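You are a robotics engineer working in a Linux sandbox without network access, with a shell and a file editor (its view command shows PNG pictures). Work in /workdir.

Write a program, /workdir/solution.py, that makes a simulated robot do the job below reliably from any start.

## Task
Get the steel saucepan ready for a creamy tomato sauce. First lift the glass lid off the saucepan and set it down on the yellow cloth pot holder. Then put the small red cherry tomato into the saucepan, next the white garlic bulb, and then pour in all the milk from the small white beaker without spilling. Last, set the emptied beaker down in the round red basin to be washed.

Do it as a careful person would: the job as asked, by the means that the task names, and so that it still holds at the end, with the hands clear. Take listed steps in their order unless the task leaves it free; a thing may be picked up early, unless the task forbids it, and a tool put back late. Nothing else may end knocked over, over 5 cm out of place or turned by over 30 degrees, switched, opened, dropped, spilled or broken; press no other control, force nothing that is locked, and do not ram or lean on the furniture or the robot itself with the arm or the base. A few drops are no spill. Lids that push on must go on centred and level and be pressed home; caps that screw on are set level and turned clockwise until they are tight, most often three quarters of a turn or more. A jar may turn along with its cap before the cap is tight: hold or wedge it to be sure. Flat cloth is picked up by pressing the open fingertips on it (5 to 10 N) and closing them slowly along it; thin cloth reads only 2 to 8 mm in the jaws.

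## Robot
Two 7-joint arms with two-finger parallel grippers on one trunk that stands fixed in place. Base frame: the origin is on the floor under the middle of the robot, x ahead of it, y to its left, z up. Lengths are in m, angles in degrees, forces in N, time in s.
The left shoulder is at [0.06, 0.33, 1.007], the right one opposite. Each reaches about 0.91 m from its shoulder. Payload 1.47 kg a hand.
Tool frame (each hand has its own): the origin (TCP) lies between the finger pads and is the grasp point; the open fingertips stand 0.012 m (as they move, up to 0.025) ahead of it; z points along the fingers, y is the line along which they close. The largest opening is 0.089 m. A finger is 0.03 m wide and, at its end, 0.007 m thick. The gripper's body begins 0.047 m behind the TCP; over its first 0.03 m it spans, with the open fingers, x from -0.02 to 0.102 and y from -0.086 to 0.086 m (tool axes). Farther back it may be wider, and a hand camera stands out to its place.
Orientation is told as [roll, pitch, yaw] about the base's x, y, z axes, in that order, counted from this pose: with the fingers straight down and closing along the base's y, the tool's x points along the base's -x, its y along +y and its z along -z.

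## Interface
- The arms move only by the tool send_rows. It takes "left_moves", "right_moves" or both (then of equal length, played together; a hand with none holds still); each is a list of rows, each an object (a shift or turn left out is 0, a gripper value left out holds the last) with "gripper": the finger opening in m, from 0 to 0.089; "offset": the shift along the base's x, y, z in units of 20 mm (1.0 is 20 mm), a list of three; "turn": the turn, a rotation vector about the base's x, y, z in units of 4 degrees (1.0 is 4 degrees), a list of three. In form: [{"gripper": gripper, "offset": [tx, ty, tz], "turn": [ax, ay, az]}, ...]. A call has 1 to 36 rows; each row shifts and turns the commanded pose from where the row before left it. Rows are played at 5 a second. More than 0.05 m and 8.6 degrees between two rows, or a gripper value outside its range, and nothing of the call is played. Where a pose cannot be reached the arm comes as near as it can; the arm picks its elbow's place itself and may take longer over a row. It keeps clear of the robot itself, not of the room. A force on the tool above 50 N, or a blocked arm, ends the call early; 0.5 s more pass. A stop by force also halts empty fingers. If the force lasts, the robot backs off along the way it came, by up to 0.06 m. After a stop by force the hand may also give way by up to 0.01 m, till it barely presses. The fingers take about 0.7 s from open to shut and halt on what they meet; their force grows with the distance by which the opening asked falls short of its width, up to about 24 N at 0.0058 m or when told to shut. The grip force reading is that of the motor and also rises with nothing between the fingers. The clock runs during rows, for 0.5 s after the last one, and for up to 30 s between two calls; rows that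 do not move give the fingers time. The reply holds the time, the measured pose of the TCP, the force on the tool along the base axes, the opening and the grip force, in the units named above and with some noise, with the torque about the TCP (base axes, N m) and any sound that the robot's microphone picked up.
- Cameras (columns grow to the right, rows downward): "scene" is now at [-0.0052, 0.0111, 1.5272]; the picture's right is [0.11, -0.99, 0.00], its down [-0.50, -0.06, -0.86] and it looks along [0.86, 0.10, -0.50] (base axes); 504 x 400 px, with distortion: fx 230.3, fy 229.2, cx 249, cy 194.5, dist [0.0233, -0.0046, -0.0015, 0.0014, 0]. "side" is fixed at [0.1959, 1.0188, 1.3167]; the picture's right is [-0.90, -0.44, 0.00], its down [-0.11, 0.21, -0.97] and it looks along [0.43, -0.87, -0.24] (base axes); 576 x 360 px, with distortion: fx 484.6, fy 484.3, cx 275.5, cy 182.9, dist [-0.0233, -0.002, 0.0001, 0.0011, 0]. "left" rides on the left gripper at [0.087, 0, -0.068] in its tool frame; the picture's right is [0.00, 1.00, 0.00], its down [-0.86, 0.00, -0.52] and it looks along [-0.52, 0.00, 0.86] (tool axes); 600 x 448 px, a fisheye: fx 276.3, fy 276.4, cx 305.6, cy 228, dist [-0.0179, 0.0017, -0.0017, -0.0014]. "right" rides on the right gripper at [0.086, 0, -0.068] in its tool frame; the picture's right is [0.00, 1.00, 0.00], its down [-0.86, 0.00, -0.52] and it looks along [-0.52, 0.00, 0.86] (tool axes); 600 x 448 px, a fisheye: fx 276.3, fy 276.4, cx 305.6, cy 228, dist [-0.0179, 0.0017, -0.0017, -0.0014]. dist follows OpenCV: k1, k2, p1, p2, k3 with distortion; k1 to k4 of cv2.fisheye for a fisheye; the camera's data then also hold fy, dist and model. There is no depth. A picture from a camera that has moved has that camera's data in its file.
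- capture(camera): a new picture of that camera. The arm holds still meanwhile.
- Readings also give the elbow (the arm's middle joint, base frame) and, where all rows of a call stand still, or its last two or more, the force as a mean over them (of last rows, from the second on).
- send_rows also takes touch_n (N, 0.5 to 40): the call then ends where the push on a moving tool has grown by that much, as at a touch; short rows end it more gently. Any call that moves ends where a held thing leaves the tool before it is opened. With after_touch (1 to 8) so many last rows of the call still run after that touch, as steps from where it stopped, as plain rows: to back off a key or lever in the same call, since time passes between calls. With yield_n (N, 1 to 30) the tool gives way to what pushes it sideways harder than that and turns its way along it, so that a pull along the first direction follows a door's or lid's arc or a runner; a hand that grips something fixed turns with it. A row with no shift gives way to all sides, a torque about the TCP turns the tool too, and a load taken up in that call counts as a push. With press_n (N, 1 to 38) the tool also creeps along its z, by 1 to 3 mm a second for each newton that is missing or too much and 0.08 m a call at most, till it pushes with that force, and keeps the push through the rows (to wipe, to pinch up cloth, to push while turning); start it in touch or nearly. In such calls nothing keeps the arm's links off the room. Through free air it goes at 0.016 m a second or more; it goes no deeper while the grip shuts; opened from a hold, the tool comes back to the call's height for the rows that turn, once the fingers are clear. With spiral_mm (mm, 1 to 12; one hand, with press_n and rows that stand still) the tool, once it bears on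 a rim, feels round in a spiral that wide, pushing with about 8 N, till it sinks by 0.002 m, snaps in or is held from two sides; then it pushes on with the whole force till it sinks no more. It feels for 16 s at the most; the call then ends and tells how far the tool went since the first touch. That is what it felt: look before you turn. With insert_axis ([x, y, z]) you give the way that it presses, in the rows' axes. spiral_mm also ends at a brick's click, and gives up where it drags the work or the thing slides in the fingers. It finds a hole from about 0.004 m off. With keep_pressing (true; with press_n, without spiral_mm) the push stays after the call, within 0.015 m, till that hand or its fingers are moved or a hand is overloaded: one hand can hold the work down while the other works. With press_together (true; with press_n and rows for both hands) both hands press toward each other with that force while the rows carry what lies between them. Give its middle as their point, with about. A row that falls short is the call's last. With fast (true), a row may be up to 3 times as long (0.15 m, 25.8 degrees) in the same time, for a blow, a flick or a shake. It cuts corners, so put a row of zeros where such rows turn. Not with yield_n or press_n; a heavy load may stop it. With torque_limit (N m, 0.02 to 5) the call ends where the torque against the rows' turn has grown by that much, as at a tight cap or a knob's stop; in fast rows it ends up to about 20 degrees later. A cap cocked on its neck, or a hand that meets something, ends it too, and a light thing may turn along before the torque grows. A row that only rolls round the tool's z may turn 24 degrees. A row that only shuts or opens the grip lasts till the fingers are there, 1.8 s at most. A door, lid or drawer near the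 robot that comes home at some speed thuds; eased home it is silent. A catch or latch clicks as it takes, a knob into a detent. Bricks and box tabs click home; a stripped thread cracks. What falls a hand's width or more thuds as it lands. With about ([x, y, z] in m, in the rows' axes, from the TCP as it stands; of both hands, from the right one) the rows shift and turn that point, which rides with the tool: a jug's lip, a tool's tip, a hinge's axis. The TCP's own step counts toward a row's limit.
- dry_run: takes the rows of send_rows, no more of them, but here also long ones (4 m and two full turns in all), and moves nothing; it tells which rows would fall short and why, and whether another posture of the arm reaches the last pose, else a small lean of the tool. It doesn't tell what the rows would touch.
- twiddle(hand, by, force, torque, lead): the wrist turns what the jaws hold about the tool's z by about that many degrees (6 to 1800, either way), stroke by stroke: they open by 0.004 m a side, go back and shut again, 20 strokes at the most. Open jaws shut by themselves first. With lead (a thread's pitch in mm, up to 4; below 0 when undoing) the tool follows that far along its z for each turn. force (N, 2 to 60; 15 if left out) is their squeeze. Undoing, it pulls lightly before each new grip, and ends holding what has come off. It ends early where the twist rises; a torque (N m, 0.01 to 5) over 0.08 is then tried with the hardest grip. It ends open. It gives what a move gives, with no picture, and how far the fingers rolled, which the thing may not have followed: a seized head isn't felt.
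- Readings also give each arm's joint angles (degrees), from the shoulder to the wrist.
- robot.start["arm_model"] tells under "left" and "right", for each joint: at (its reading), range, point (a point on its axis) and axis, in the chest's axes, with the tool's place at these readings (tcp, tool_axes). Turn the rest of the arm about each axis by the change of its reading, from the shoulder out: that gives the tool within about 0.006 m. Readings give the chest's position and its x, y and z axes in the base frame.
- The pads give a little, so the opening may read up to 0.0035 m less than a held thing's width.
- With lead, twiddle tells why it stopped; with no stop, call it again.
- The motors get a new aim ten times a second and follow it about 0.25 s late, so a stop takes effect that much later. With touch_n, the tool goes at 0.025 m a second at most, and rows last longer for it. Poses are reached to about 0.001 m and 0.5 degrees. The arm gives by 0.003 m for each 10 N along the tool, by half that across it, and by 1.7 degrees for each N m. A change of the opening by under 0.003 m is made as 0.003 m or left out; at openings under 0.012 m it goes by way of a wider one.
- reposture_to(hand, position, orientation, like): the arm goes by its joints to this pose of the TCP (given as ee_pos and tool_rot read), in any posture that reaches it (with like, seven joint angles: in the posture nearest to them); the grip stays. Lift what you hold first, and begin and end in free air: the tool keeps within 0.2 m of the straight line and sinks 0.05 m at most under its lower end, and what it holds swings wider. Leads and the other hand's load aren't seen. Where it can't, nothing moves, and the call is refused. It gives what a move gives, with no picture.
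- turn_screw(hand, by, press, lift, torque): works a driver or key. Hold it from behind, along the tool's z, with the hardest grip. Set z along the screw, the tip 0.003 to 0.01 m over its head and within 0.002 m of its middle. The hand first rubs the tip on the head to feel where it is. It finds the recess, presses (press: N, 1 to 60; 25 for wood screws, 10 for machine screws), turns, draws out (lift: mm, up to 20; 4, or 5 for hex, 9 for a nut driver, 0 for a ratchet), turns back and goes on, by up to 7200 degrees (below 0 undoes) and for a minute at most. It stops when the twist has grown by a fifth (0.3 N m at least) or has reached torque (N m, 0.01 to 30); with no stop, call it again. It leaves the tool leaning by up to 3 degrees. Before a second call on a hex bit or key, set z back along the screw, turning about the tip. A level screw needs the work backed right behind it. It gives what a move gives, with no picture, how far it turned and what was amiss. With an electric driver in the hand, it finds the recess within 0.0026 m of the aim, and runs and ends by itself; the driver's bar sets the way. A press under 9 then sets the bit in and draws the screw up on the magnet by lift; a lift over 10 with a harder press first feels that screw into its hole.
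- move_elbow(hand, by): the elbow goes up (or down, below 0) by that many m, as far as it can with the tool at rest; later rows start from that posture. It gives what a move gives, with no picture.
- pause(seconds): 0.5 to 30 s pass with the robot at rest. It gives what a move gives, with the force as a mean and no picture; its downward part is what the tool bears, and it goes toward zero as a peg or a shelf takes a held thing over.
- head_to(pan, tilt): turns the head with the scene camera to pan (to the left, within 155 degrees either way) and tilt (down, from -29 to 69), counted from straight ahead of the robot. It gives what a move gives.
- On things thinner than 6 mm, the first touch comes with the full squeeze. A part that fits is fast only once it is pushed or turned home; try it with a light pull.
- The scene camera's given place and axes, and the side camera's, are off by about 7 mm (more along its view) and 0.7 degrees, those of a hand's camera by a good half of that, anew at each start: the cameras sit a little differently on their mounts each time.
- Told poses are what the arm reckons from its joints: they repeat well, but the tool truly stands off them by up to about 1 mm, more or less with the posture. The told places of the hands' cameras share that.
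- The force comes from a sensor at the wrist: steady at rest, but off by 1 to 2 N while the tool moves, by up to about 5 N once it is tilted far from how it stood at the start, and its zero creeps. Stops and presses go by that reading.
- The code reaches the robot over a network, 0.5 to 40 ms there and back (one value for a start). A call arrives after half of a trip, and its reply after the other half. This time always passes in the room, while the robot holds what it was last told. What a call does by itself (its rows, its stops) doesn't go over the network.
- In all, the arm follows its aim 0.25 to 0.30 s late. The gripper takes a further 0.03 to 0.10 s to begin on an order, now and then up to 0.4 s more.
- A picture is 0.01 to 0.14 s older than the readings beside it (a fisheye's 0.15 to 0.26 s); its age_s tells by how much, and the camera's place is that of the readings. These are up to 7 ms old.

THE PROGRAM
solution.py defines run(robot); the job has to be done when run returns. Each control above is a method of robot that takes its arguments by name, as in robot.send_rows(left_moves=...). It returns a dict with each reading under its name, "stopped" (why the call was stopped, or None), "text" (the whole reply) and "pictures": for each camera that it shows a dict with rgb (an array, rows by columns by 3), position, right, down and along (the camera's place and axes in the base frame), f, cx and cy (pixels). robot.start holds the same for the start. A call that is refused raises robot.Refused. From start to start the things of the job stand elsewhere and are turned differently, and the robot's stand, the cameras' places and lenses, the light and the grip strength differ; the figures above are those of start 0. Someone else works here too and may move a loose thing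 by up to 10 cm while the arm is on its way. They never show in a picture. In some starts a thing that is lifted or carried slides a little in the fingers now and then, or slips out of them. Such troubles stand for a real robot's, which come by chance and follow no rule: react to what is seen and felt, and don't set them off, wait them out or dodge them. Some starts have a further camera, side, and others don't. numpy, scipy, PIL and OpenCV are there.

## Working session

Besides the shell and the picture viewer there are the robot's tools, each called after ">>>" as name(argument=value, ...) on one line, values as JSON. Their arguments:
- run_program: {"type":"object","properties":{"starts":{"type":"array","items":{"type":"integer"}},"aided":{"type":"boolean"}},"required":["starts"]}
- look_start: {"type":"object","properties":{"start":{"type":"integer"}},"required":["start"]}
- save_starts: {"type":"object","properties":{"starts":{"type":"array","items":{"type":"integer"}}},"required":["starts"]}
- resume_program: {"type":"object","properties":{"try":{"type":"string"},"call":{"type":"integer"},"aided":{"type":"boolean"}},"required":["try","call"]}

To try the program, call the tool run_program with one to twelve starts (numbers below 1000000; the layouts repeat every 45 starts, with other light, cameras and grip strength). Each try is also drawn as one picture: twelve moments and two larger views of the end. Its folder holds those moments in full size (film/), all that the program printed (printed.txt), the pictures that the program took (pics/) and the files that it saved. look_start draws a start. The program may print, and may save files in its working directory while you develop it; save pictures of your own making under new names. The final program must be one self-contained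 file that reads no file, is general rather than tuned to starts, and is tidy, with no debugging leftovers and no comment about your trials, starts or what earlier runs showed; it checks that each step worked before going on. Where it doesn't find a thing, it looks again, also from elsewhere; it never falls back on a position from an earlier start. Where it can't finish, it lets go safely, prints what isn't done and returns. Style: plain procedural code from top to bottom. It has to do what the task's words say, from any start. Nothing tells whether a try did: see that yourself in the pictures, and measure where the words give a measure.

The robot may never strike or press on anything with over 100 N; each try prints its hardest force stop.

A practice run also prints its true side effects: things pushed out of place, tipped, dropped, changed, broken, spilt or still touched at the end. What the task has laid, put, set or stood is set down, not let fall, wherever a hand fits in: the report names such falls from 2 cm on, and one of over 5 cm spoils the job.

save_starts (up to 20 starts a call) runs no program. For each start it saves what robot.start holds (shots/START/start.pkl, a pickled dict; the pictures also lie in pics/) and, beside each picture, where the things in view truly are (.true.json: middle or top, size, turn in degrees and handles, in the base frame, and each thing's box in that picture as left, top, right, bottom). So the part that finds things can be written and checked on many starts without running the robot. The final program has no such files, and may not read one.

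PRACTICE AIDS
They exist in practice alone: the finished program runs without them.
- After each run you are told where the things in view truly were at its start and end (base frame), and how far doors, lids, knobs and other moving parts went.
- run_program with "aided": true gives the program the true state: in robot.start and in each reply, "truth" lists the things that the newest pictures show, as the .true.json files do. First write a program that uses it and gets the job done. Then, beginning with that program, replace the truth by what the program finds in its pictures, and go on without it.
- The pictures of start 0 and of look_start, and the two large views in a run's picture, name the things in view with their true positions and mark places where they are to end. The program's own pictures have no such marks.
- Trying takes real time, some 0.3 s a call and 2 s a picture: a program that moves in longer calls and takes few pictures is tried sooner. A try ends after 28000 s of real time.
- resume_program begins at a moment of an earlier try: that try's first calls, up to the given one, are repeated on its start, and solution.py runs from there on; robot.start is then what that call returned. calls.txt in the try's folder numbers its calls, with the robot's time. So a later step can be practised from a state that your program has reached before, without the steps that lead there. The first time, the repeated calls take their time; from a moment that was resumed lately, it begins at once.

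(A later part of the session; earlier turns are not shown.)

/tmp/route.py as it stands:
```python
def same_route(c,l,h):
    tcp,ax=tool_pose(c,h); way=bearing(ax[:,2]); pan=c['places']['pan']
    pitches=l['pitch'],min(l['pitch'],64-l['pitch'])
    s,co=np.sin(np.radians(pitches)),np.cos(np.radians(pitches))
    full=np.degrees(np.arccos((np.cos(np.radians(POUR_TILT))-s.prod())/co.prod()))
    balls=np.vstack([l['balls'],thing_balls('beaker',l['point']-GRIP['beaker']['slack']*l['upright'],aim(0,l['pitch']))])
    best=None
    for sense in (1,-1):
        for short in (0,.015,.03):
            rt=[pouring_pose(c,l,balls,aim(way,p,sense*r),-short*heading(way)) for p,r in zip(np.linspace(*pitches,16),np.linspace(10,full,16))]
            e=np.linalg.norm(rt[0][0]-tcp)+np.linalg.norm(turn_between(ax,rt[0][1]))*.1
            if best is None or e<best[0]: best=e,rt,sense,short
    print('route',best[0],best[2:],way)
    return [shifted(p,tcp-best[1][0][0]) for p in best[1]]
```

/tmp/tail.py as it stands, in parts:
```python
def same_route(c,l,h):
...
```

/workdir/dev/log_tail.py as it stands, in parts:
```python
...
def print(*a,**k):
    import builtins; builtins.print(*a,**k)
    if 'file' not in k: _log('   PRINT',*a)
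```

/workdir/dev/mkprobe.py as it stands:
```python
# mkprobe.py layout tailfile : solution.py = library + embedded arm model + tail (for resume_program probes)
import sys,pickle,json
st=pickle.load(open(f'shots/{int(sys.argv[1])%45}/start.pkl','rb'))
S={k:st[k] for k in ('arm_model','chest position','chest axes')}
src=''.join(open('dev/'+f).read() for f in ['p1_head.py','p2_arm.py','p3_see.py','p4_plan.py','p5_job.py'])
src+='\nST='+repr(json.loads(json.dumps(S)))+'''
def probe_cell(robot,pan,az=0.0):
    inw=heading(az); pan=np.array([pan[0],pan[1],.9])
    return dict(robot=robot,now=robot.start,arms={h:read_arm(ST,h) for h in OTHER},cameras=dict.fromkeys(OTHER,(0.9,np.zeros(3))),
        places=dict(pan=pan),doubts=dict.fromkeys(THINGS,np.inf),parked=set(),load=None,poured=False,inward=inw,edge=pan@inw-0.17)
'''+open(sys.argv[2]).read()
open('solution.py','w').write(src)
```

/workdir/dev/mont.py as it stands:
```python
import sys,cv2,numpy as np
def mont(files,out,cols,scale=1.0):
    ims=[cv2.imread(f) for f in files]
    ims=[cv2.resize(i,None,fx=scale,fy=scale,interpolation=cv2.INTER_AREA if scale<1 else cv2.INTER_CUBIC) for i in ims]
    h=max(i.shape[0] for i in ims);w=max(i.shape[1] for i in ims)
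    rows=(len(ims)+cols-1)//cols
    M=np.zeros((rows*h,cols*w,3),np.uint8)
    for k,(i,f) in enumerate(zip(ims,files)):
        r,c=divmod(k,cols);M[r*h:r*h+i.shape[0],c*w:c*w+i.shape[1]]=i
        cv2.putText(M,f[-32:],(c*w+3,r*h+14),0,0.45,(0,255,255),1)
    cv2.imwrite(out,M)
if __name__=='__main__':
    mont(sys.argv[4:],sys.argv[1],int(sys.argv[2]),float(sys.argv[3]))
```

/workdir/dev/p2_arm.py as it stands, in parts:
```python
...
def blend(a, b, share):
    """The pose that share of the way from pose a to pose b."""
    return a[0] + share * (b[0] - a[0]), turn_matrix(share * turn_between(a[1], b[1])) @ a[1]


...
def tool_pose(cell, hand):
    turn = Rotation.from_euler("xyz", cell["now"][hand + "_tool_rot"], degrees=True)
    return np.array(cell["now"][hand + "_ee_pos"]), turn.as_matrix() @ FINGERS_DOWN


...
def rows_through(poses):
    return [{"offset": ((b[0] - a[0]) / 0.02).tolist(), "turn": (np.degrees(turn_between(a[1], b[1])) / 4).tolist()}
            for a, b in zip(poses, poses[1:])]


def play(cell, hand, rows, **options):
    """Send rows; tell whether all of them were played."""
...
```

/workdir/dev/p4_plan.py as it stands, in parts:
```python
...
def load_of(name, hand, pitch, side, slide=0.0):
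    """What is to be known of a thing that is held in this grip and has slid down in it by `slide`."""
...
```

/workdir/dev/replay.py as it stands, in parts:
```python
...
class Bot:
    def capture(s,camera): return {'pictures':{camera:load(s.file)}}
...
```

```bash
cd /workdir && cat runs/024_start4506/printed.txt; python3 dev/mont.py /tmp/m1.png 3 1.0 runs/024_start4506/pics/*.png
```

```text
route 0.0021098839898760035 (-1, 0.03) 24.37569862929025
[0.7195, 0.1624, 1.0868, 11.9, 49.8, -140.2, 29.3, 43.4, 15.7, 58.8, -38.1, 32.6, 25.4, 290.4] [-0.4, 0.2, -2.3] [0.02, -0.07, -0.02]
[0.7195, 0.1623, 1.0868, 11.9, 49.8, -140.2, 29.3, 43.4, 15.7, 58.8, -38.1, 32.6, 25.5, 291.4] [-0.4, 0.3, -2.2] [0.0, -0.06, -0.03]
[0.7195, 0.1623, 1.0868, 11.9, 49.8, -140.2, 29.3, 43.4, 15.7, 58.8, -38.1, 32.6, 25.4, 292.6] [-0.3, 0.2, -2.4] [0.02, -0.07, -0.02]
[0.7195, 0.1623, 1.0868, 11.9, 49.8, -140.2, 29.3, 43.4, 15.7, 58.8, -38.1, 32.6, 25.4, 293.7] [-0.3, 0.3, -2.3] [0.01, -0.05, -0.04]
[0.7195, 0.1623, 1.0868, 11.9, 49.8, -140.2, 29.3, 43.4, 15.7, 58.8, -38.1, 32.6, 25.4, 294.8] [-0.2, 0.2, -2.3] [0.02, -0.05, -0.03]
[0.7195, 0.1623, 1.0868, 11.9, 49.8, -140.2, 29.3, 43.4, 15.7, 58.8, -38.1, 32.6, 25.5, 296.0] [-0.3, 0.3, -2.4] [0.01, -0.07, -0.04]
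[0.7195, 0.1623, 1.0868, 11.9, 49.8, -140.2, 29.3, 43.4, 15.7, 58.8, -38.1, 32.6, 25.4, 297.2] [-0.3, 0.2, -2.4] [0.02, -0.06, -0.03]
[0.7195, 0.1624, 1.0868, 11.9, 49.8, -140.2, 29.3, 43.4, 15.7, 58.8, -38.1, 32.6, 25.4, 298.4] [-0.3, 0.3, -2.4] [0.01, -0.06, -0.04]
[0.7195, 0.1623, 1.0868, 11.9, 49.8, -140.2, 29.3, 43.4, 15.7, 58.8, -38.1, 32.6, 25.5, 299.7] [-0.3, 0.2, -2.3] [0.01, -0.06, -0.03]
[0.7195, 0.1623, 1.0868, 11.9, 49.8, -140.2, 29.3, 43.4, 15.7, 58.8, -38.1, 32.6, 25.4, 301.0] [-0.4, 0.3, -2.4] [0.01, -0.07, -0.04]
[0.7195, 0.1623, 1.0868, 11.9, 49.8, -140.2, 29.3, 43.4, 15.7, 58.8, -38.1, 32.6, 25.4, 302.3] [-0.4, 0.4, -2.5] [0.01, -0.08, -0.05]
[0.7195, 0.1624, 1.0868, 11.9, 49.8, -140.2, 29.3, 43.4, 15.7, 58.8, -38.1, 32.6, 25.5, 303.6] [-0.3, 0.4, -2.3] [0.0, -0.06, -0.05]
q [ 29.  43.  16.  59. -38.  33.  26.] sd pos [0.   0.04 0.  ] sd q [0.   0.   0.   0.   0.   0.   0.05]
[0.7337, 0.1629, 1.087, 39.9, 39.4, -103.0, 27.5, 46.2, 18.3, 56.2, -43.5, 30.7, -0.1, 308.3] [-0.6, 0.5, -2.5] [0.0, -0.09, -0.1]
[0.7336, 0.1629, 1.0871, 39.9, 39.4, -103.0, 27.5, 46.2, 18.3, 56.2, -43.5, 30.7, -0.1, 309.3] [-0.6, 0.5, -2.4] [-0.01, -0.08, -0.09]
[0.7337, 0.1629, 1.0871, 39.9, 39.4, -103.0, 27.5, 46.2, 18.3, 56.2, -43.5, 30.7, -0.1, 310.4] [-0.6, 0.4, -2.5] [0.0, -0.09, -0.08]
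[0.7337, 0.1629, 1.0871, 39.9, 39.4, -103.0, 27.5, 46.2, 18.3, 56.2, -43.5, 30.7, -0.1, 311.5] [-0.5, 0.5, -2.4] [-0.01, -0.07, -0.08]
[0.7336, 0.1629, 1.0871, 39.9, 39.4, -103.0, 27.5, 46.2, 18.3, 56.2, -43.5, 30.7, -0.1, 312.7] [-0.5, 0.4, -2.4] [0.0, -0.07, -0.08]
[0.7336, 0.1629, 1.0871, 39.9, 39.4, -103.0, 27.5, 46.2, 18.3, 56.2, -43.5, 30.7, -0.1, 313.9] [-0.5, 0.5, -2.5] [0.0, -0.08, -0.08]
[0.7337, 0.1629, 1.0871, 39.9, 39.4, -103.0, 27.5, 46.2, 18.3, 56.2, -43.5, 30.7, -0.1, 315.1] [-0.6, 0.5, -2.5] [-0.01, -0.09, -0.09]
[0.7337, 0.1629, 1.0871, 39.9, 39.4, -103.0, 27.5, 46.2, 18.3, 56.2, -43.5, 30.7, -0.1, 316.3] [-0.6, 0.5, -2.6] [0.0, -0.1, -0.08]
[0.7337, 0.1629, 1.0871, 39.9, 39.4, -103.0, 27.5, 46.2, 18.3, 56.2, -43.5, 30.7, -0.1, 317.5] [-0.5, 0.5, -2.5] [-0.01, -0.08, -0.09]
[0.7337, 0.1629, 1.0871, 39.9, 39.4, -103.0, 27.5, 46.2, 18.3, 56.2, -43.5, 30.7, -0.1, 318.9] [-0.6, 0.6, -2.6] [-0.01, -0.09, -0.1]
[0.7337, 0.1629, 1.0871, 39.9, 39.4, -103.0, 27.5, 46.2, 18.3, 56.2, -43.5, 30.7, -0.1, 320.2] [-0.6, 0.4, -2.5] [0.0, -0.09, -0.08]
[0.7337, 0.1629, 1.0871, 39.9, 39.4, -103.0, 27.5, 46.2, 18.3, 56.2, -43.5, 30.7, -0.1, 321.5] [-0.6, 0.6, -2.6] [0.0, -0.1, -0.1]
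q [ 28.  46.  18.  56. -44.  31.  -0.] sd pos [0.04 0.   0.03] sd q [0. 0. 0. 0. 0. 0. 0.]
[0.7399, 0.1689, 1.0851, 53.9, 20.2, -79.7, 26.8, 48.2, 19.9, 54.9, -49.3, 28.5, -23.9, 326.1] [-0.5, 0.3, -2.6] [0.03, -0.11, -0.06]
[0.7399, 0.1688, 1.0852, 53.9, 20.2, -79.7, 26.8, 48.2, 19.9, 54.9, -49.3, 28.5, -23.9, 327.1] [-0.4, 0.4, -2.4] [0.02, -0.09, -0.07]
[0.7398, 0.1689, 1.0853, 53.9, 20.2, -79.7, 26.8, 48.2, 19.9, 54.9, -49.3, 28.5, -23.9, 328.2] [-0.5, 0.3, -2.1] [0.01, -0.08, -0.08]
[0.7398, 0.1688, 1.0852, 53.9, 20.2, -79.7, 26.8, 48.2, 19.9, 54.9, -49.3, 28.5, -23.9, 329.4] [-0.4, 0.4, -2.3] [0.02, -0.09, -0.07]
[0.7398, 0.1688, 1.0852, 53.9, 20.2, -79.7, 26.8, 48.2, 19.9, 54.9, -49.3, 28.5, -23.9, 330.5] [-0.4, 0.3, -2.3] [0.02, -0.09, -0.06]
[0.7398, 0.1688, 1.0853, 53.9, 20.2, -79.7, 26.8, 48.2, 19.9, 54.9, -49.3, 28.5, -23.9, 331.7] [-0.4, 0.3, -2.4] [0.03, -0.09, -0.05]
[0.7398, 0.1688, 1.0852, 53.9, 20.2, -79.7, 26.8, 48.2, 19.9, 54.9, -49.3, 28.5, -23.9, 332.9] [-0.5, 0.3, -2.3] [0.02, -0.1, -0.06]
[0.7399, 0.1688, 1.0852, 53.9, 20.2, -79.7, 26.8, 48.2, 19.9, 54.9, -49.3, 28.5, -23.9, 334.1] [-0.5, 0.4, -2.4] [0.01, -0.1, -0.08]
[0.7398, 0.1688, 1.0852, 53.9, 20.2, -79.7, 26.8, 48.2, 19.9, 54.9, -49.3, 28.5, -23.9, 335.4] [-0.6, 0.3, -2.3] [0.02, -0.11, -0.07]
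[0.7398, 0.1688, 1.0852, 53.9, 20.2, -79.7, 26.8, 48.2, 19.9, 54.9, -49.3, 28.5, -23.9, 336.7] [-0.5, 0.3, -2.4] [0.03, -0.12, -0.06]
[0.7398, 0.1688, 1.0852, 53.9, 20.2, -79.7, 26.8, 48.2, 19.9, 54.9, -49.3, 28.5, -23.9, 338.0] [-0.5, 0.4, -2.3] [0.02, -0.11, -0.07]
[0.7398, 0.1688, 1.0852, 53.9, 20.2, -79.7, 26.8, 48.2, 19.9, 54.9, -49.3, 28.5, -23.9, 339.3] [-0.5, 0.3, -2.3] [0.03, -0.11, -0.06]
q [ 27.  48.  20.  55. -49.  28. -24.] sd pos [0.04 0.04 0.05] sd q [0. 0. 0. 0. 0. 0. 0.]
```

View /tmp/m1.png

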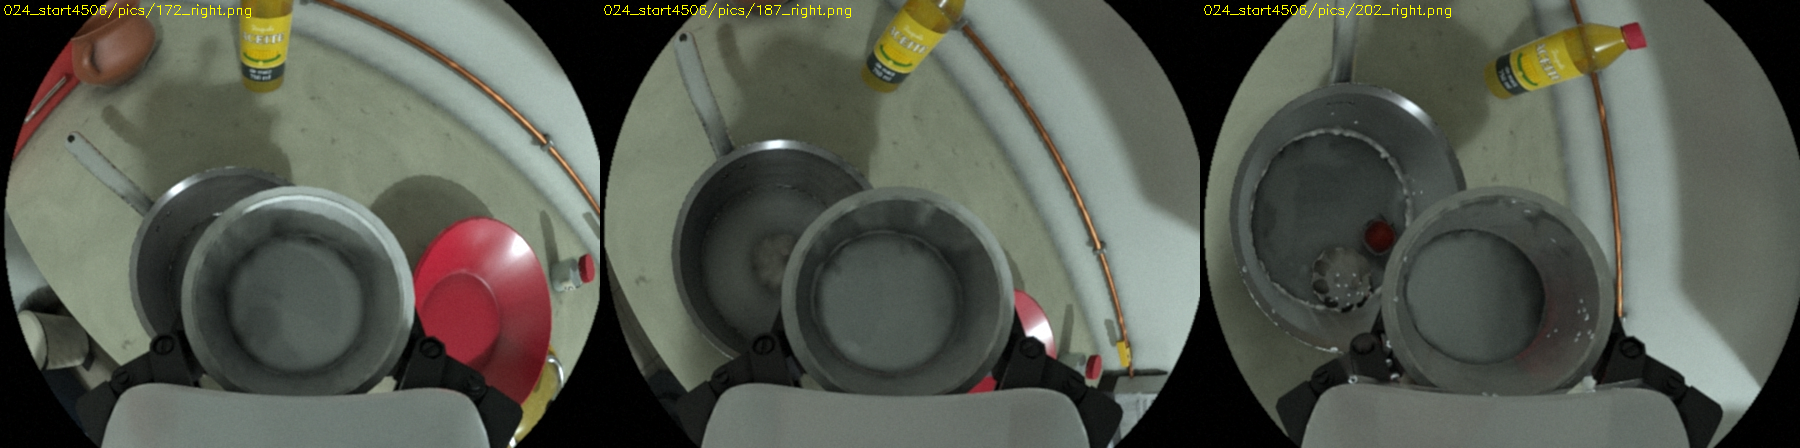

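```bash
cd /workdir && cat /tmp/route.py - > /tmp/tail.py <<'E'
def run(robot):
    c=probe_cell(robot,(0.73,0.22)); h='right'
    l=c['load']=load_of('beaker',h,39,1)
    route=same_route(c,l,h)
    poses=[blend(a,b,s) for a,b in zip(route,route[1:]) for s in np.arange(5)/5]+route[-1:]
    rows=rows_through(poses)
    robot.pause(seconds=5)
    play(c,h,rows[:15]); robot.pause(seconds=5)
    for k in range(15,39):
        play(c,h,rows[k:k+1]); n=c['now']; p=tool_pose(c,h)
        r=robot.capture(camera=h)
        t=[t for t in r['truth'] if t['name']=='milk jug'][0]
        print(k,'tilt %.1f'%np.degrees(np.arccos((p[1]@l['upright'])[2])),n[h+'_joint angles'],n[h+'_force'],n[h+'_width'],np.round((np.array(t['centre'])-p[0])@p[1]*1e3),n['clock'])
E
python3 dev/mkprobe.py 6 /tmp/tail.py && python3 -c "import solution"
```

```text
(no output)
```

>>> resume_program(try="018_start4506", call=126, aided=true)

```text
start 4506: the program ran to its end; ended at 324 s after 51 calls; force stops 0; side effects: milk jug is still touched; picture: runs/025_start4506/film.png
truly, at the start (base frame, m): saucepan lid middle [0.73, 0.22, 1.015], turned 0.0 degrees; yellow pot holder middle [0.769, -0.305, 0.905], its own corners [[0.847, -0.382, 0.903], [0.847, -0.381, 0.909], [0.662, -0.309, 0.909], [0.661, -0.313, 0.903]], 58% lying open; cherry tomato middle [0.602, -0.204, 0.914], turned 103.0 degrees; saucepan middle [0.73, 0.303, 0.949], turned 90.0 degrees; garlic bulb middle [0.627, -0.092, 0.926], turned 159.0 degrees; milk jug middle [0.614, 0.046, 0.943], turned 14.0 degrees; enamel basin middle [0.821, -0.057, 0.936], turned -93.0 degrees
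truly, at the end (base frame, m): saucepan lid middle [0.77, -0.303, 0.939], turned 4.0 degrees; yellow pot holder middle [0.769, -0.305, 0.905], its own corners [[0.847, -0.382, 0.903], [0.847, -0.381, 0.909], [0.662, -0.309, 0.909], [0.661, -0.313, 0.903]], 58% lying open; cherry tomato middle [0.708, 0.16, 0.919], turned -75.0 degrees; saucepan middle [0.73, 0.303, 0.949], turned 90.0 degrees; garlic bulb middle [0.749, 0.199, 0.934], turned -170.0 degrees; milk jug middle [0.754, 0.175, 1.067], turned 71.0 degrees; enamel basin middle [0.821, -0.057, 0.936], turned -93.0 degrees; cooking oil bottle middle [1.0, 0.38, 1.015], turned -60.0 degrees
760035 (-1, 0.03) 24.37569862929025
15 tilt 31.0 [27.1, 46.4, 18.8, 56.1, -43.5, 30.4, -2.1] [-0.2, 0.4, -2.4] 0.0725 [-7. -2. 16.] 304.8
16 tilt 32.9 [27.3, 46.3, 18.6, 56.1, -44.1, 30.3, -3.5] [-0.6, 0.0, -2.5] 0.0725 [-8. -2. 15.] 305.8
17 tilt 34.2 [27.0, 46.7, 19.1, 55.6, -44.2, 30.4, -5.7] [-0.2, 0.5, -2.3] 0.0725 [-7. -2. 15.] 306.6
18 tilt 35.6 [27.1, 47.0, 19.3, 55.0, -44.4, 30.8, -7.5] [-0.3, 0.7, -2.4] 0.0725 [-8. -1. 16.] 307.4
19 tilt 37.3 [27.1, 46.9, 19.1, 55.3, -45.1, 30.3, -8.6] [0.4, 0.6, -2.2] 0.0725 [-7. -1. 15.] 308.3
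20 tilt 38.6 [26.9, 47.3, 19.6, 54.9, -45.2, 30.3, -10.8] [-0.4, 0.3, -2.5] 0.0725 [-7. -1. 16.] 309.1
21 tilt 40.2 [27.1, 47.5, 19.6, 54.6, -45.6, 30.6, -12.3] [-0.6, 0.3, -2.4] 0.0725 [-7. -2. 15.] 309.9
22 tilt 41.7 [26.9, 47.3, 19.6, 55.2, -46.3, 29.7, -13.6] [-0.2, 0.3, -2.5] 0.0725 [-7. -1. 15.] 310.7
23 tilt 43.2 [26.8, 47.4, 19.7, 55.1, -46.5, 29.8, -15.3] [-0.3, 0.2, -2.4] 0.0725 [-7. -1. 15.] 311.5
24 tilt 44.7 [26.9, 47.8, 19.6, 54.9, -47.1, 29.5, -16.6] [0.2, 0.0, -2.9] 0.0725 [-6. -1. 15.] 312.3
25 tilt 46.1 [26.7, 47.8, 19.9, 55.0, -47.4, 29.2, -18.3] [-0.1, 0.3, -2.7] 0.0725 [-6. -1. 16.] 313.1
26 tilt 47.7 [26.9, 48.0, 19.9, 54.6, -47.8, 29.5, -20.1] [-0.5, 0.4, -2.5] 0.0725 [-7. -2. 15.] 314.0
27 tilt 48.8 [26.6, 48.0, 20.0, 54.9, -48.1, 28.9, -21.3] [-0.5, 0.3, -2.3] 0.0725 [-6. -2. 15.] 314.8
28 tilt 50.5 [26.8, 48.3, 20.0, 54.5, -48.5, 29.1, -23.0] [-0.3, 0.1, -2.2] 0.0725 [-6. -2. 15.] 315.6
29 tilt 52.1 [26.9, 48.1, 19.7, 55.0, -49.4, 28.2, -23.7] [-0.5, 0.1, -2.3] 0.0725 [-6. -2. 15.] 316.4
30 tilt 53.6 [26.9, 48.5, 19.8, 54.6, -49.7, 28.5, -25.5] [-0.4, 0.3, -2.4] 0.0725 [-7. -2. 15.] 317.2
31 tilt 54.9 [26.8, 48.5, 20.0, 54.5, -49.9, 28.6, -27.3] [-0.2, 0.3, -2.0] 0.0725 [-7. -2. 15.] 318.0
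32 tilt 56.8 [27.0, 48.5, 19.7, 54.9, -50.9, 27.9, -28.4] [-0.3, 0.4, -2.2] 0.0725 [-6. -1. 15.] 318.9
33 tilt 57.9 [26.8, 48.7, 19.9, 55.0, -51.1, 27.5, -29.8] [-0.3, 0.0, -1.9] 0.0725 [-6. -1. 15.] 319.7
34 tilt 59.4 [26.9, 49.0, 20.0, 54.6, -51.4, 27.8, -31.7] [-0.3, 0.5, -1.8] 0.0725 [-6. -2. 15.] 320.5
35 tilt 61.0 [27.1, 49.0, 19.7, 54.8, -52.2, 27.3, -32.7] [-0.7, 0.2, -2.0] 0.0725 [-6. -1. 15.] 321.3
36 tilt 62.4 [27.0, 49.2, 19.9, 54.5, -52.4, 27.4, -34.4] [0.1, 0.3, -2.2] 0.0725 [-6. -1. 15.] 322.2
37 tilt 63.6 [26.8, 49.2, 20.1, 54.9, -52.8, 26.8, -35.9] [-0.5, 0.3, -1.9] 0.0725 [-6. -1. 15.] 323.0
38 tilt 65.2 [27.1, 49.4, 19.8, 54.5, -53.4, 27.0, -37.1] [-0.2, 0.2, -1.9] 0.0725 [-6. -2. 15.] 323.8
```

```bash
cd /workdir && cat > dev/cropm.py <<'E'
import sys,cv2,numpy as np
out,cols,x0,x1,y0,y1,sc=sys.argv[1],int(sys.argv[2]),*map(int,sys.argv[3:7]),float(sys.argv[7])
ims=[]
for f in sys.argv[8:]:
    i=cv2.imread(f)[y0:y1,x0:x1]; i=np.clip((i/255.)**0.7*255,0,255).astype(np.uint8); i=cv2.resize(i,None,fx=sc,fy=sc,interpolation=cv2.INTER_AREA if sc<1 else cv2.INTER_CUBIC)
    cv2.putText(i,f[5:].replace('/pics','').replace('start','')[:-4],(3,14),0,0.45,(0,255,255),1); ims.append(i)
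while len(ims)%cols: ims.append(np.zeros_like(ims[0]))
cv2.imwrite(out,np.vstack([np.hstack(ims[k:k+cols]) for k in range(0,len(ims),cols)]))
E
python3 dev/cropm.py /tmp/m1.png 6 20 440 80 430 0.76 runs/025_start4506/pics/*.png
```

```text
(no output)
```

View /tmp/m1.png

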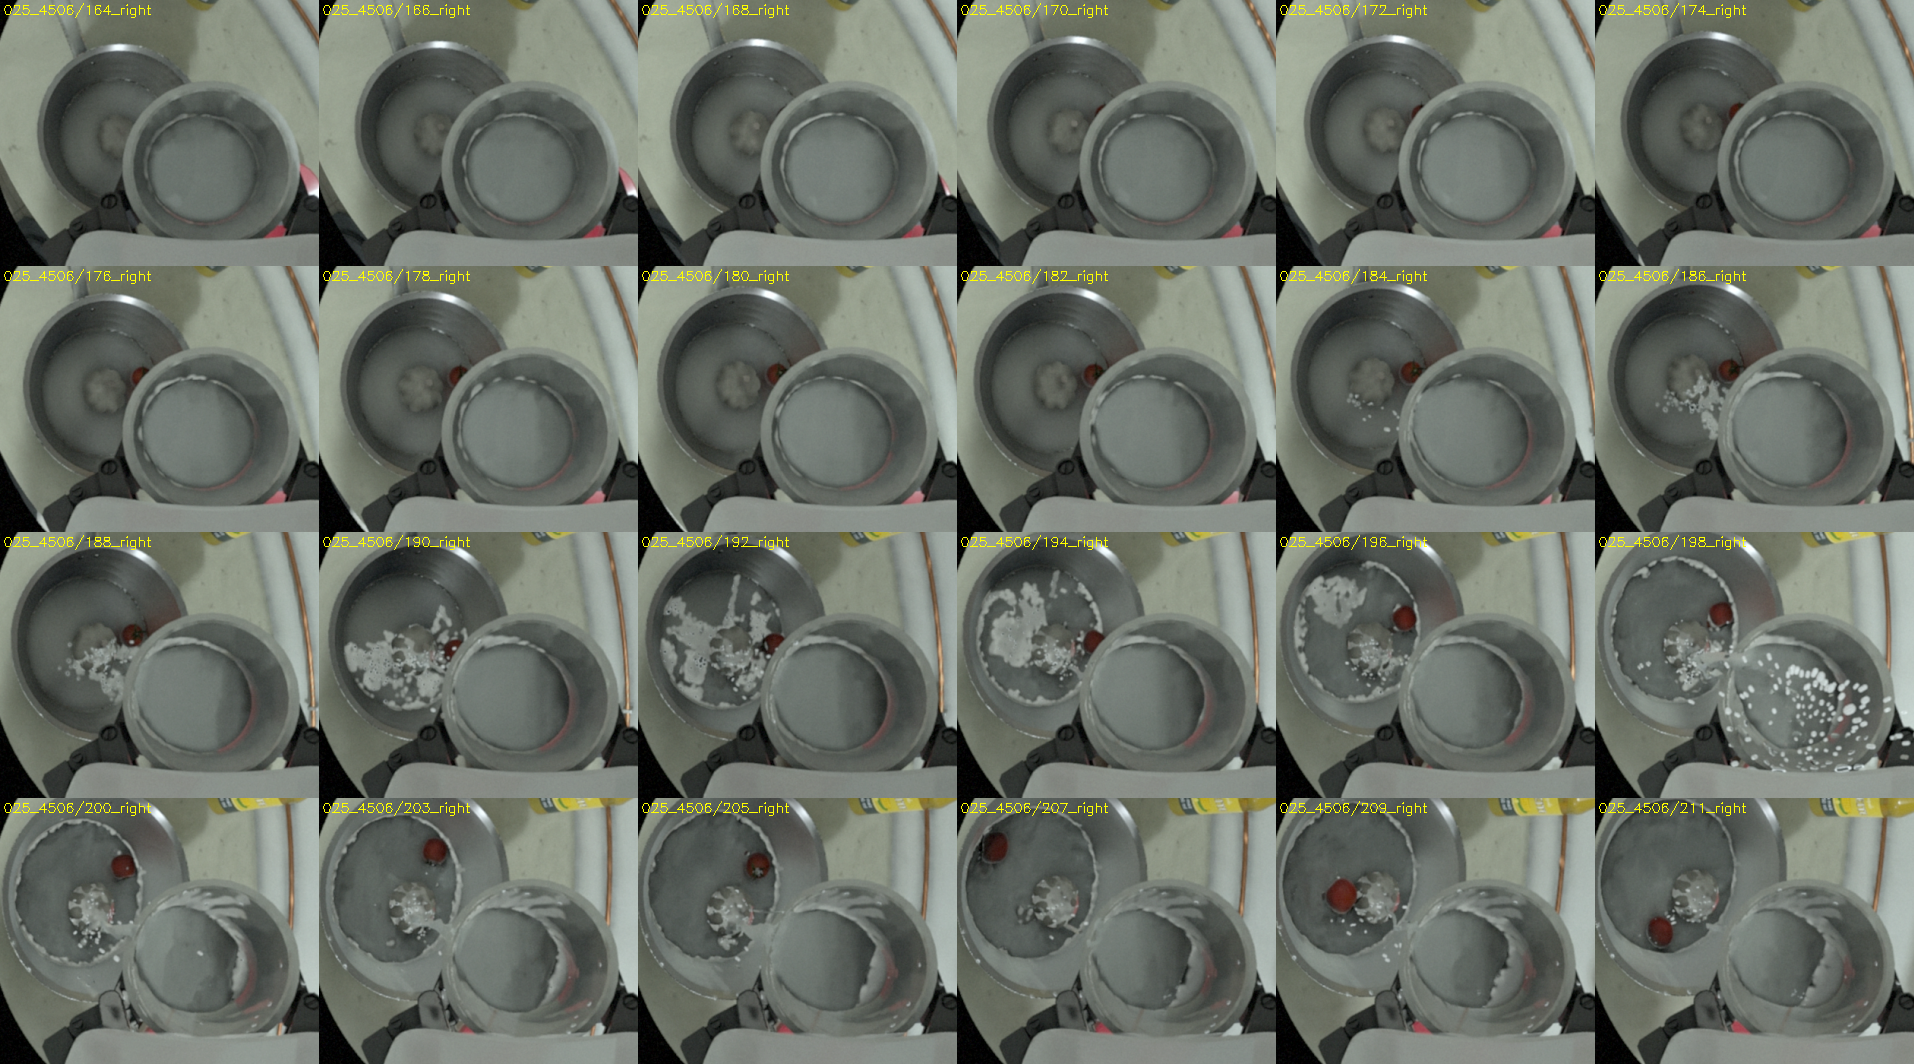

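```bash
cd /workdir; python3 dev/cropm.py /tmp/m1.png 2 100 500 150 448 2.3 runs/025_start4506/pics/{194,196,198,200}_right.png
```

```text
(no output)
```

View /tmp/m1.png

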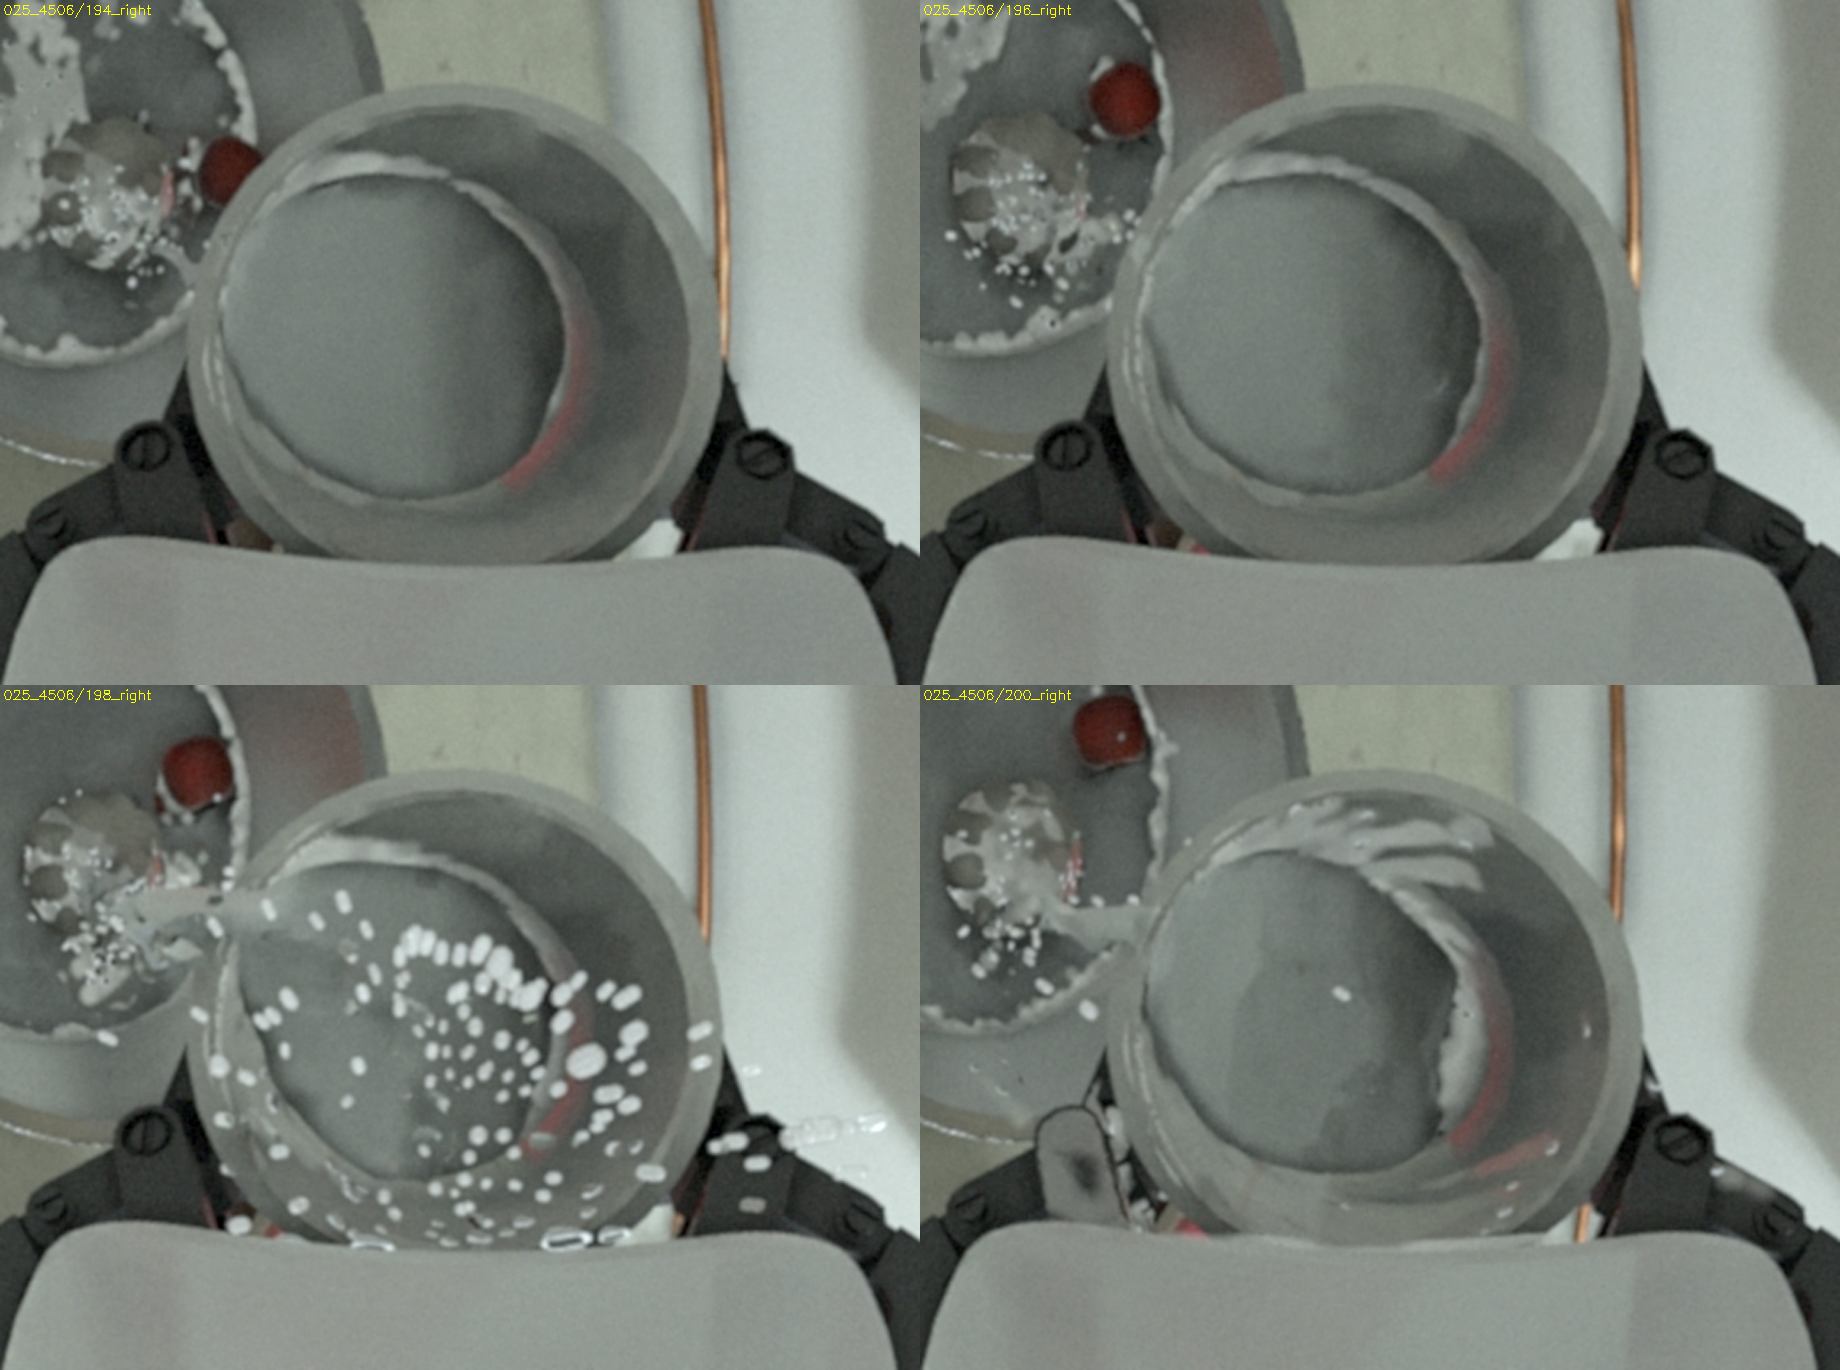

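```bash
cd /workdir && cp /tmp/route.py dev/route_tail.py && cat > dev/bench.sh <<'X'
#!/bin/bash
# bench.sh layout panx pany hand pitch side 'python body'
cd /workdir; { cat dev/route_tail.py; cat <<E
def tilt(c,l,h): return np.degrees(np.arccos((tool_pose(c,h)[1]@l['upright'])[2]))
def dense(route,n): return [blend(a,b,s) for a,b in zip(route,route[1:]) for s in np.arange(n)/n]+route[-1:]
def run(robot):
    c=probe_cell(robot,($2,$3)); h='$4'
    l=c['load']=load_of('beaker',h,$5,$6)
    snap=lambda: robot.capture(camera=h)
$7
E
} > /tmp/tail.py; python3 dev/mkprobe.py $1 /tmp/tail.py && python3 -c "import solution"
X
chmod +x dev/bench.sh; dev/bench.sh 6 0.73 0.22 right 39 1 "    route=[shifted(p,np.array([.003,.002,.004])) for p in same_route(c,l,h)]
    move(c,h,route[0],0.1); rows=rows_through(dense(route,5))
    play(c,h,rows[:36]); snap(); play(c,h,rows[36:]); snap()"
```

```text
(no output)
```

>>> resume_program(try="018_start4506", call=126, aided=true)

```text
start 4506: the program ran to its end; ended at 308 s after 6 calls; force stops 0; side effects: milk jug is still touched; picture: runs/026_start4506/film.png
truly, at the start (base frame, m): saucepan lid middle [0.73, 0.22, 1.015], turned 0.0 degrees; yellow pot holder middle [0.769, -0.305, 0.905], its own corners [[0.847, -0.382, 0.903], [0.847, -0.381, 0.909], [0.662, -0.309, 0.909], [0.661, -0.313, 0.903]], 58% lying open; cherry tomato middle [0.602, -0.204, 0.914], turned 103.0 degrees; saucepan middle [0.73, 0.303, 0.949], turned 90.0 degrees; garlic bulb middle [0.627, -0.092, 0.926], turned 159.0 degrees; milk jug middle [0.614, 0.046, 0.943], turned 14.0 degrees; enamel basin middle [0.821, -0.057, 0.936], turned -93.0 degrees
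truly, at the end (base frame, m): saucepan lid middle [0.77, -0.303, 0.939], turned 4.0 degrees; yellow pot holder middle [0.769, -0.305, 0.905], its own corners [[0.847, -0.382, 0.903], [0.847, -0.381, 0.909], [0.662, -0.309, 0.909], [0.661, -0.313, 0.903]], 58% lying open; saucepan middle [0.73, 0.303, 0.949], turned 90.0 degrees; garlic bulb middle [0.757, 0.209, 0.922], turned -55.0 degrees; milk jug middle [0.742, 0.211, 1.06], turned 47.0 degrees; enamel basin middle [0.821, -0.057, 0.936], turned -93.0 degrees; cooking oil bottle middle [1.0, 0.38, 1.015], turned -60.0 degrees
route 0.0021098839898760035 (-1, 0.03) 24.37569862929025
```

```bash
cd /workdir && dev/bench.sh 6 0.73 0.22 right 39 1 "    route=same_route(c,l,h)
    rows=rows_through(dense(route,2))
    play(c,h,rows); snap(); robot.pause(seconds=2); snap()"
```

```text
(no output)
```

>>> resume_program(try="018_start4506", call=126, aided=true)

```text
start 4506: the program ran to its end; ended at 299 s after 4 calls; force stops 0; side effects: milk jug is still touched; picture: runs/027_start4506/film.png
truly, at the start (base frame, m): saucepan lid middle [0.73, 0.22, 1.015], turned 0.0 degrees; yellow pot holder middle [0.769, -0.305, 0.905], its own corners [[0.847, -0.382, 0.903], [0.847, -0.381, 0.909], [0.662, -0.309, 0.909], [0.661, -0.313, 0.903]], 58% lying open; cherry tomato middle [0.602, -0.204, 0.914], turned 103.0 degrees; saucepan middle [0.73, 0.303, 0.949], turned 90.0 degrees; garlic bulb middle [0.627, -0.092, 0.926], turned 159.0 degrees; milk jug middle [0.614, 0.046, 0.943], turned 14.0 degrees; enamel basin middle [0.821, -0.057, 0.936], turned -93.0 degrees
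truly, at the end (base frame, m): saucepan lid middle [0.77, -0.303, 0.939], turned 4.0 degrees; yellow pot holder middle [0.769, -0.305, 0.905], its own corners [[0.847, -0.382, 0.903], [0.847, -0.381, 0.909], [0.662, -0.309, 0.909], [0.661, -0.313, 0.903]], 58% lying open; cherry tomato middle [0.74, 0.17, 0.92], turned 138.0 degrees; saucepan middle [0.73, 0.303, 0.949], turned 90.0 degrees; garlic bulb middle [0.744, 0.228, 0.934], turned -177.0 degrees; milk jug middle [0.738, 0.208, 1.057], turned 46.0 degrees; enamel basin middle [0.821, -0.057, 0.936], turned -93.0 degrees; cooking oil bottle middle [1.0, 0.38, 1.015], turned -60.0 degrees
route 0.0021098839898760035 (-1, 0.03) 24.37569862929025
```

```bash
cd /workdir; dev/bench.sh 6 0.73 0.22 right 39 1 "    import time
    route=same_route(c,l,h)
    rows=rows_through(dense(route,5))
    play(c,h,rows[:22]); robot.pause(seconds=2); snap()
    play(c,h,rows_through([dense(route,5)[k] for k in (22,25,29,33,35)]))
    for k in range(17):
        snap(); time.sleep(0.08)"
```

```text
(no output)
```

>>> resume_program(try="018_start4506", call=126, aided=true)

```text
start 4506: the program ran to its end; ended at 300 s after 21 calls; force stops 0; side effects: milk jug is still touched; picture: runs/028_start4506/film.png
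truly, at the start (base frame, m): saucepan lid middle [0.73, 0.22, 1.015], turned 0.0 degrees; yellow pot holder middle [0.769, -0.305, 0.905], its own corners [[0.847, -0.382, 0.903], [0.847, -0.381, 0.909], [0.662, -0.309, 0.909], [0.661, -0.313, 0.903]], 58% lying open; cherry tomato middle [0.602, -0.204, 0.914], turned 103.0 degrees; saucepan middle [0.73, 0.303, 0.949], turned 90.0 degrees; garlic bulb middle [0.627, -0.092, 0.926], turned 159.0 degrees; milk jug middle [0.614, 0.046, 0.943], turned 14.0 degrees; enamel basin middle [0.821, -0.057, 0.936], turned -93.0 degrees
truly, at the end (base frame, m): saucepan lid middle [0.77, -0.303, 0.939], turned 4.0 degrees; yellow pot holder middle [0.769, -0.305, 0.905], its own corners [[0.847, -0.382, 0.903], [0.847, -0.381, 0.909], [0.662, -0.309, 0.909], [0.661, -0.313, 0.903]], 58% lying open; cherry tomato middle [0.788, 0.208, 0.924], turned -23.0 degrees; saucepan middle [0.73, 0.303, 0.949], turned 90.0 degrees; garlic bulb middle [0.733, 0.208, 0.933], turned -177.0 degrees; milk jug middle [0.753, 0.171, 1.069], turned 69.0 degrees; enamel basin middle [0.821, -0.057, 0.936], turned -93.0 degrees; cooking oil bottle middle [1.0, 0.38, 1.015], turned -60.0 degrees
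route 0.0021098839898760035 (-1, 0.03) 24.37569862929025
```

```bash
cd /workdir && python3 dev/cropm.py /tmp/m1.png 6 20 480 80 448 0.69 runs/026_start4506/pics/*.png runs/027_start4506/pics/*.png runs/028_start4506/pics/*.png
```

```text
(no output)
```

View /tmp/m1.png

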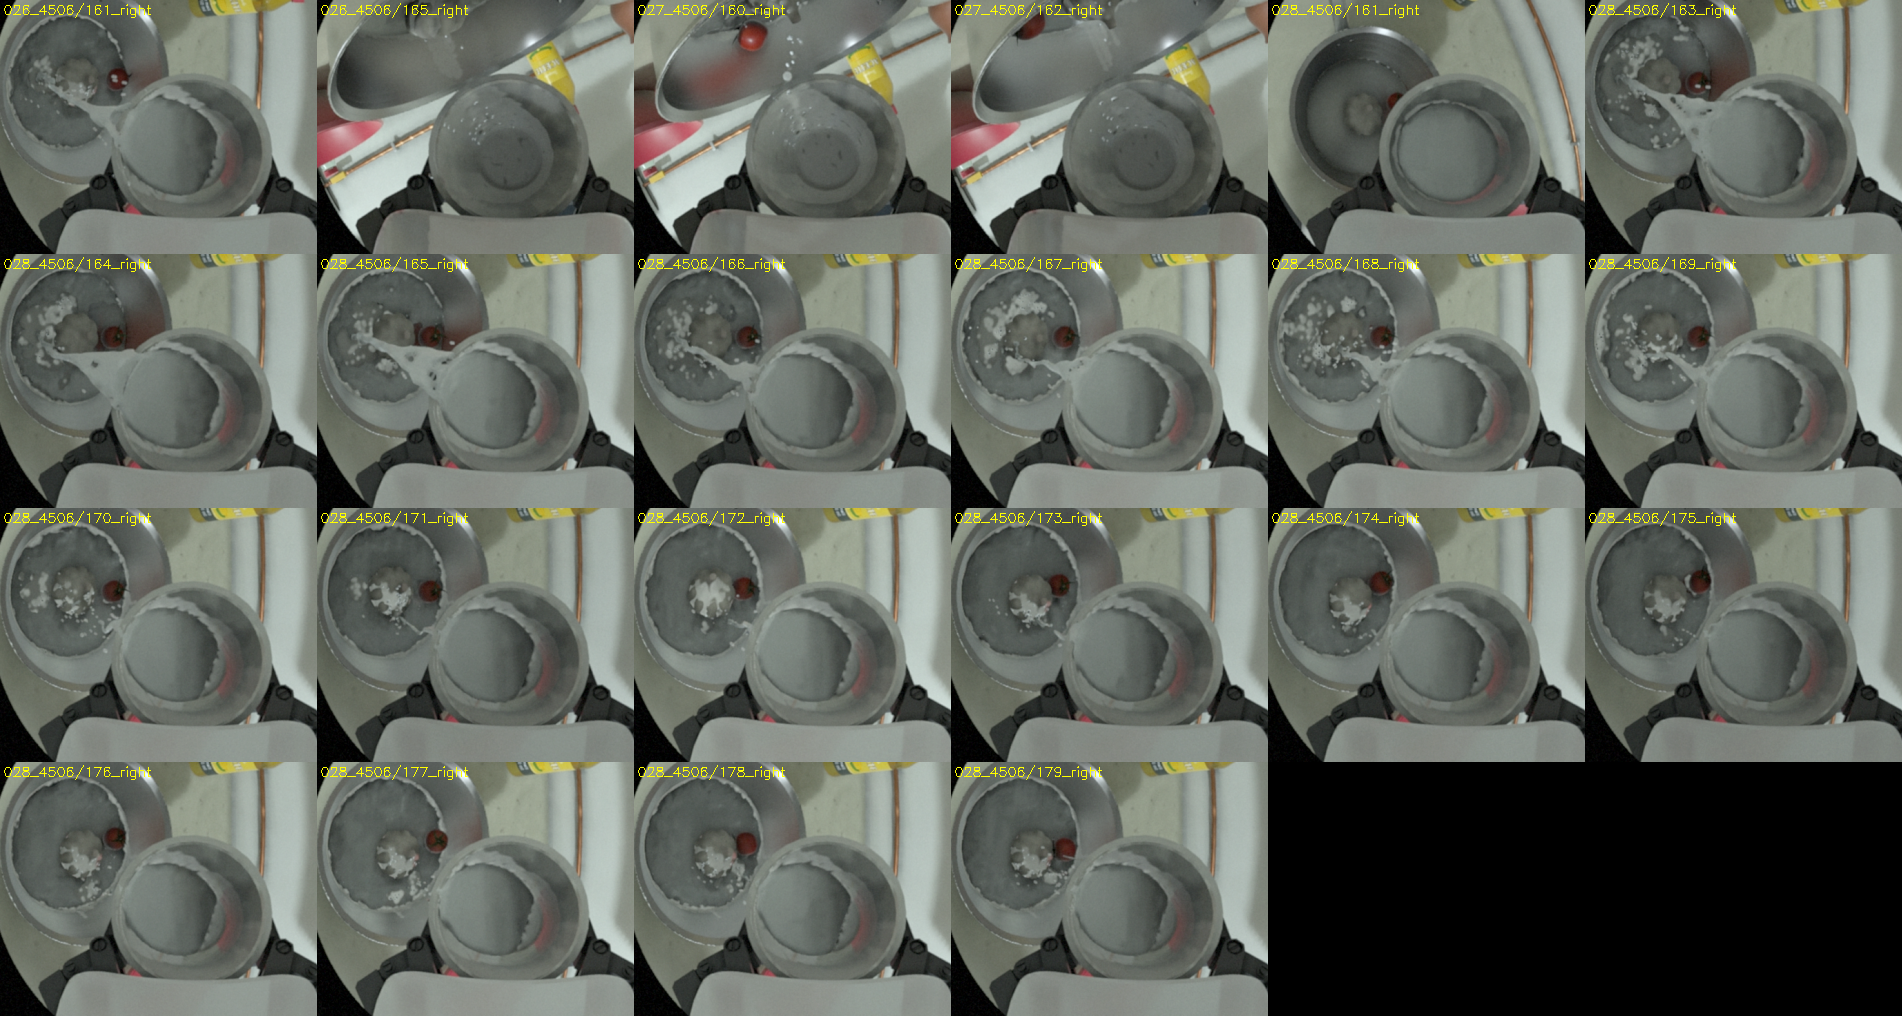

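```bash
cd /workdir; dev/bench.sh 6 0.73 0.22 right 39 1 "    route=dense(same_route(c,l,h),5)
    play(c,h,rows_through(route[:31:2])); snap()
    for k in range(5):
        robot.pause(seconds=6); snap()
    play(c,h,rows_through(route[30:35:2])); snap()
    for k in range(5):
        robot.pause(seconds=6); snap()"
```

```text
(no output)
```

>>> resume_program(try="018_start4506", call=126, aided=true)

```text
start 4506: the program ran to its end; ended at 360 s after 24 calls; force stops 0; side effects: milk jug is still touched; picture: runs/029_start4506/film.png
truly, at the start (base frame, m): saucepan lid middle [0.73, 0.22, 1.015], turned 0.0 degrees; yellow pot holder middle [0.769, -0.305, 0.905], its own corners [[0.847, -0.382, 0.903], [0.847, -0.381, 0.909], [0.662, -0.309, 0.909], [0.661, -0.313, 0.903]], 58% lying open; cherry tomato middle [0.602, -0.204, 0.914], turned 103.0 degrees; saucepan middle [0.73, 0.303, 0.949], turned 90.0 degrees; garlic bulb middle [0.627, -0.092, 0.926], turned 159.0 degrees; milk jug middle [0.614, 0.046, 0.943], turned 14.0 degrees; enamel basin middle [0.821, -0.057, 0.936], turned -93.0 degrees
truly, at the end (base frame, m): saucepan lid middle [0.77, -0.303, 0.939], turned 4.0 degrees; yellow pot holder middle [0.769, -0.305, 0.905], its own corners [[0.847, -0.382, 0.903], [0.847, -0.381, 0.909], [0.662, -0.309, 0.909], [0.661, -0.313, 0.903]], 58% lying open; cherry tomato middle [0.772, 0.243, 0.919], turned 169.0 degrees; saucepan middle [0.73, 0.303, 0.949], turned 90.0 degrees; garlic bulb middle [0.707, 0.177, 0.925], turned -77.0 degrees; milk jug middle [0.753, 0.171, 1.07], turned 69.0 degrees; enamel basin middle [0.821, -0.057, 0.936], turned -93.0 degrees; cooking oil bottle middle [1.0,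 0.38, 1.015], turned -60.0 degrees
route 0.0021098839898760035 (-1, 0.03) 24.37569862929025
```

```bash
cd /workdir; python3 dev/cropm.py /tmp/m1.png 4 20 480 80 448 1.0 runs/029_start4506/pics/*.png
```

```text
(no output)
```

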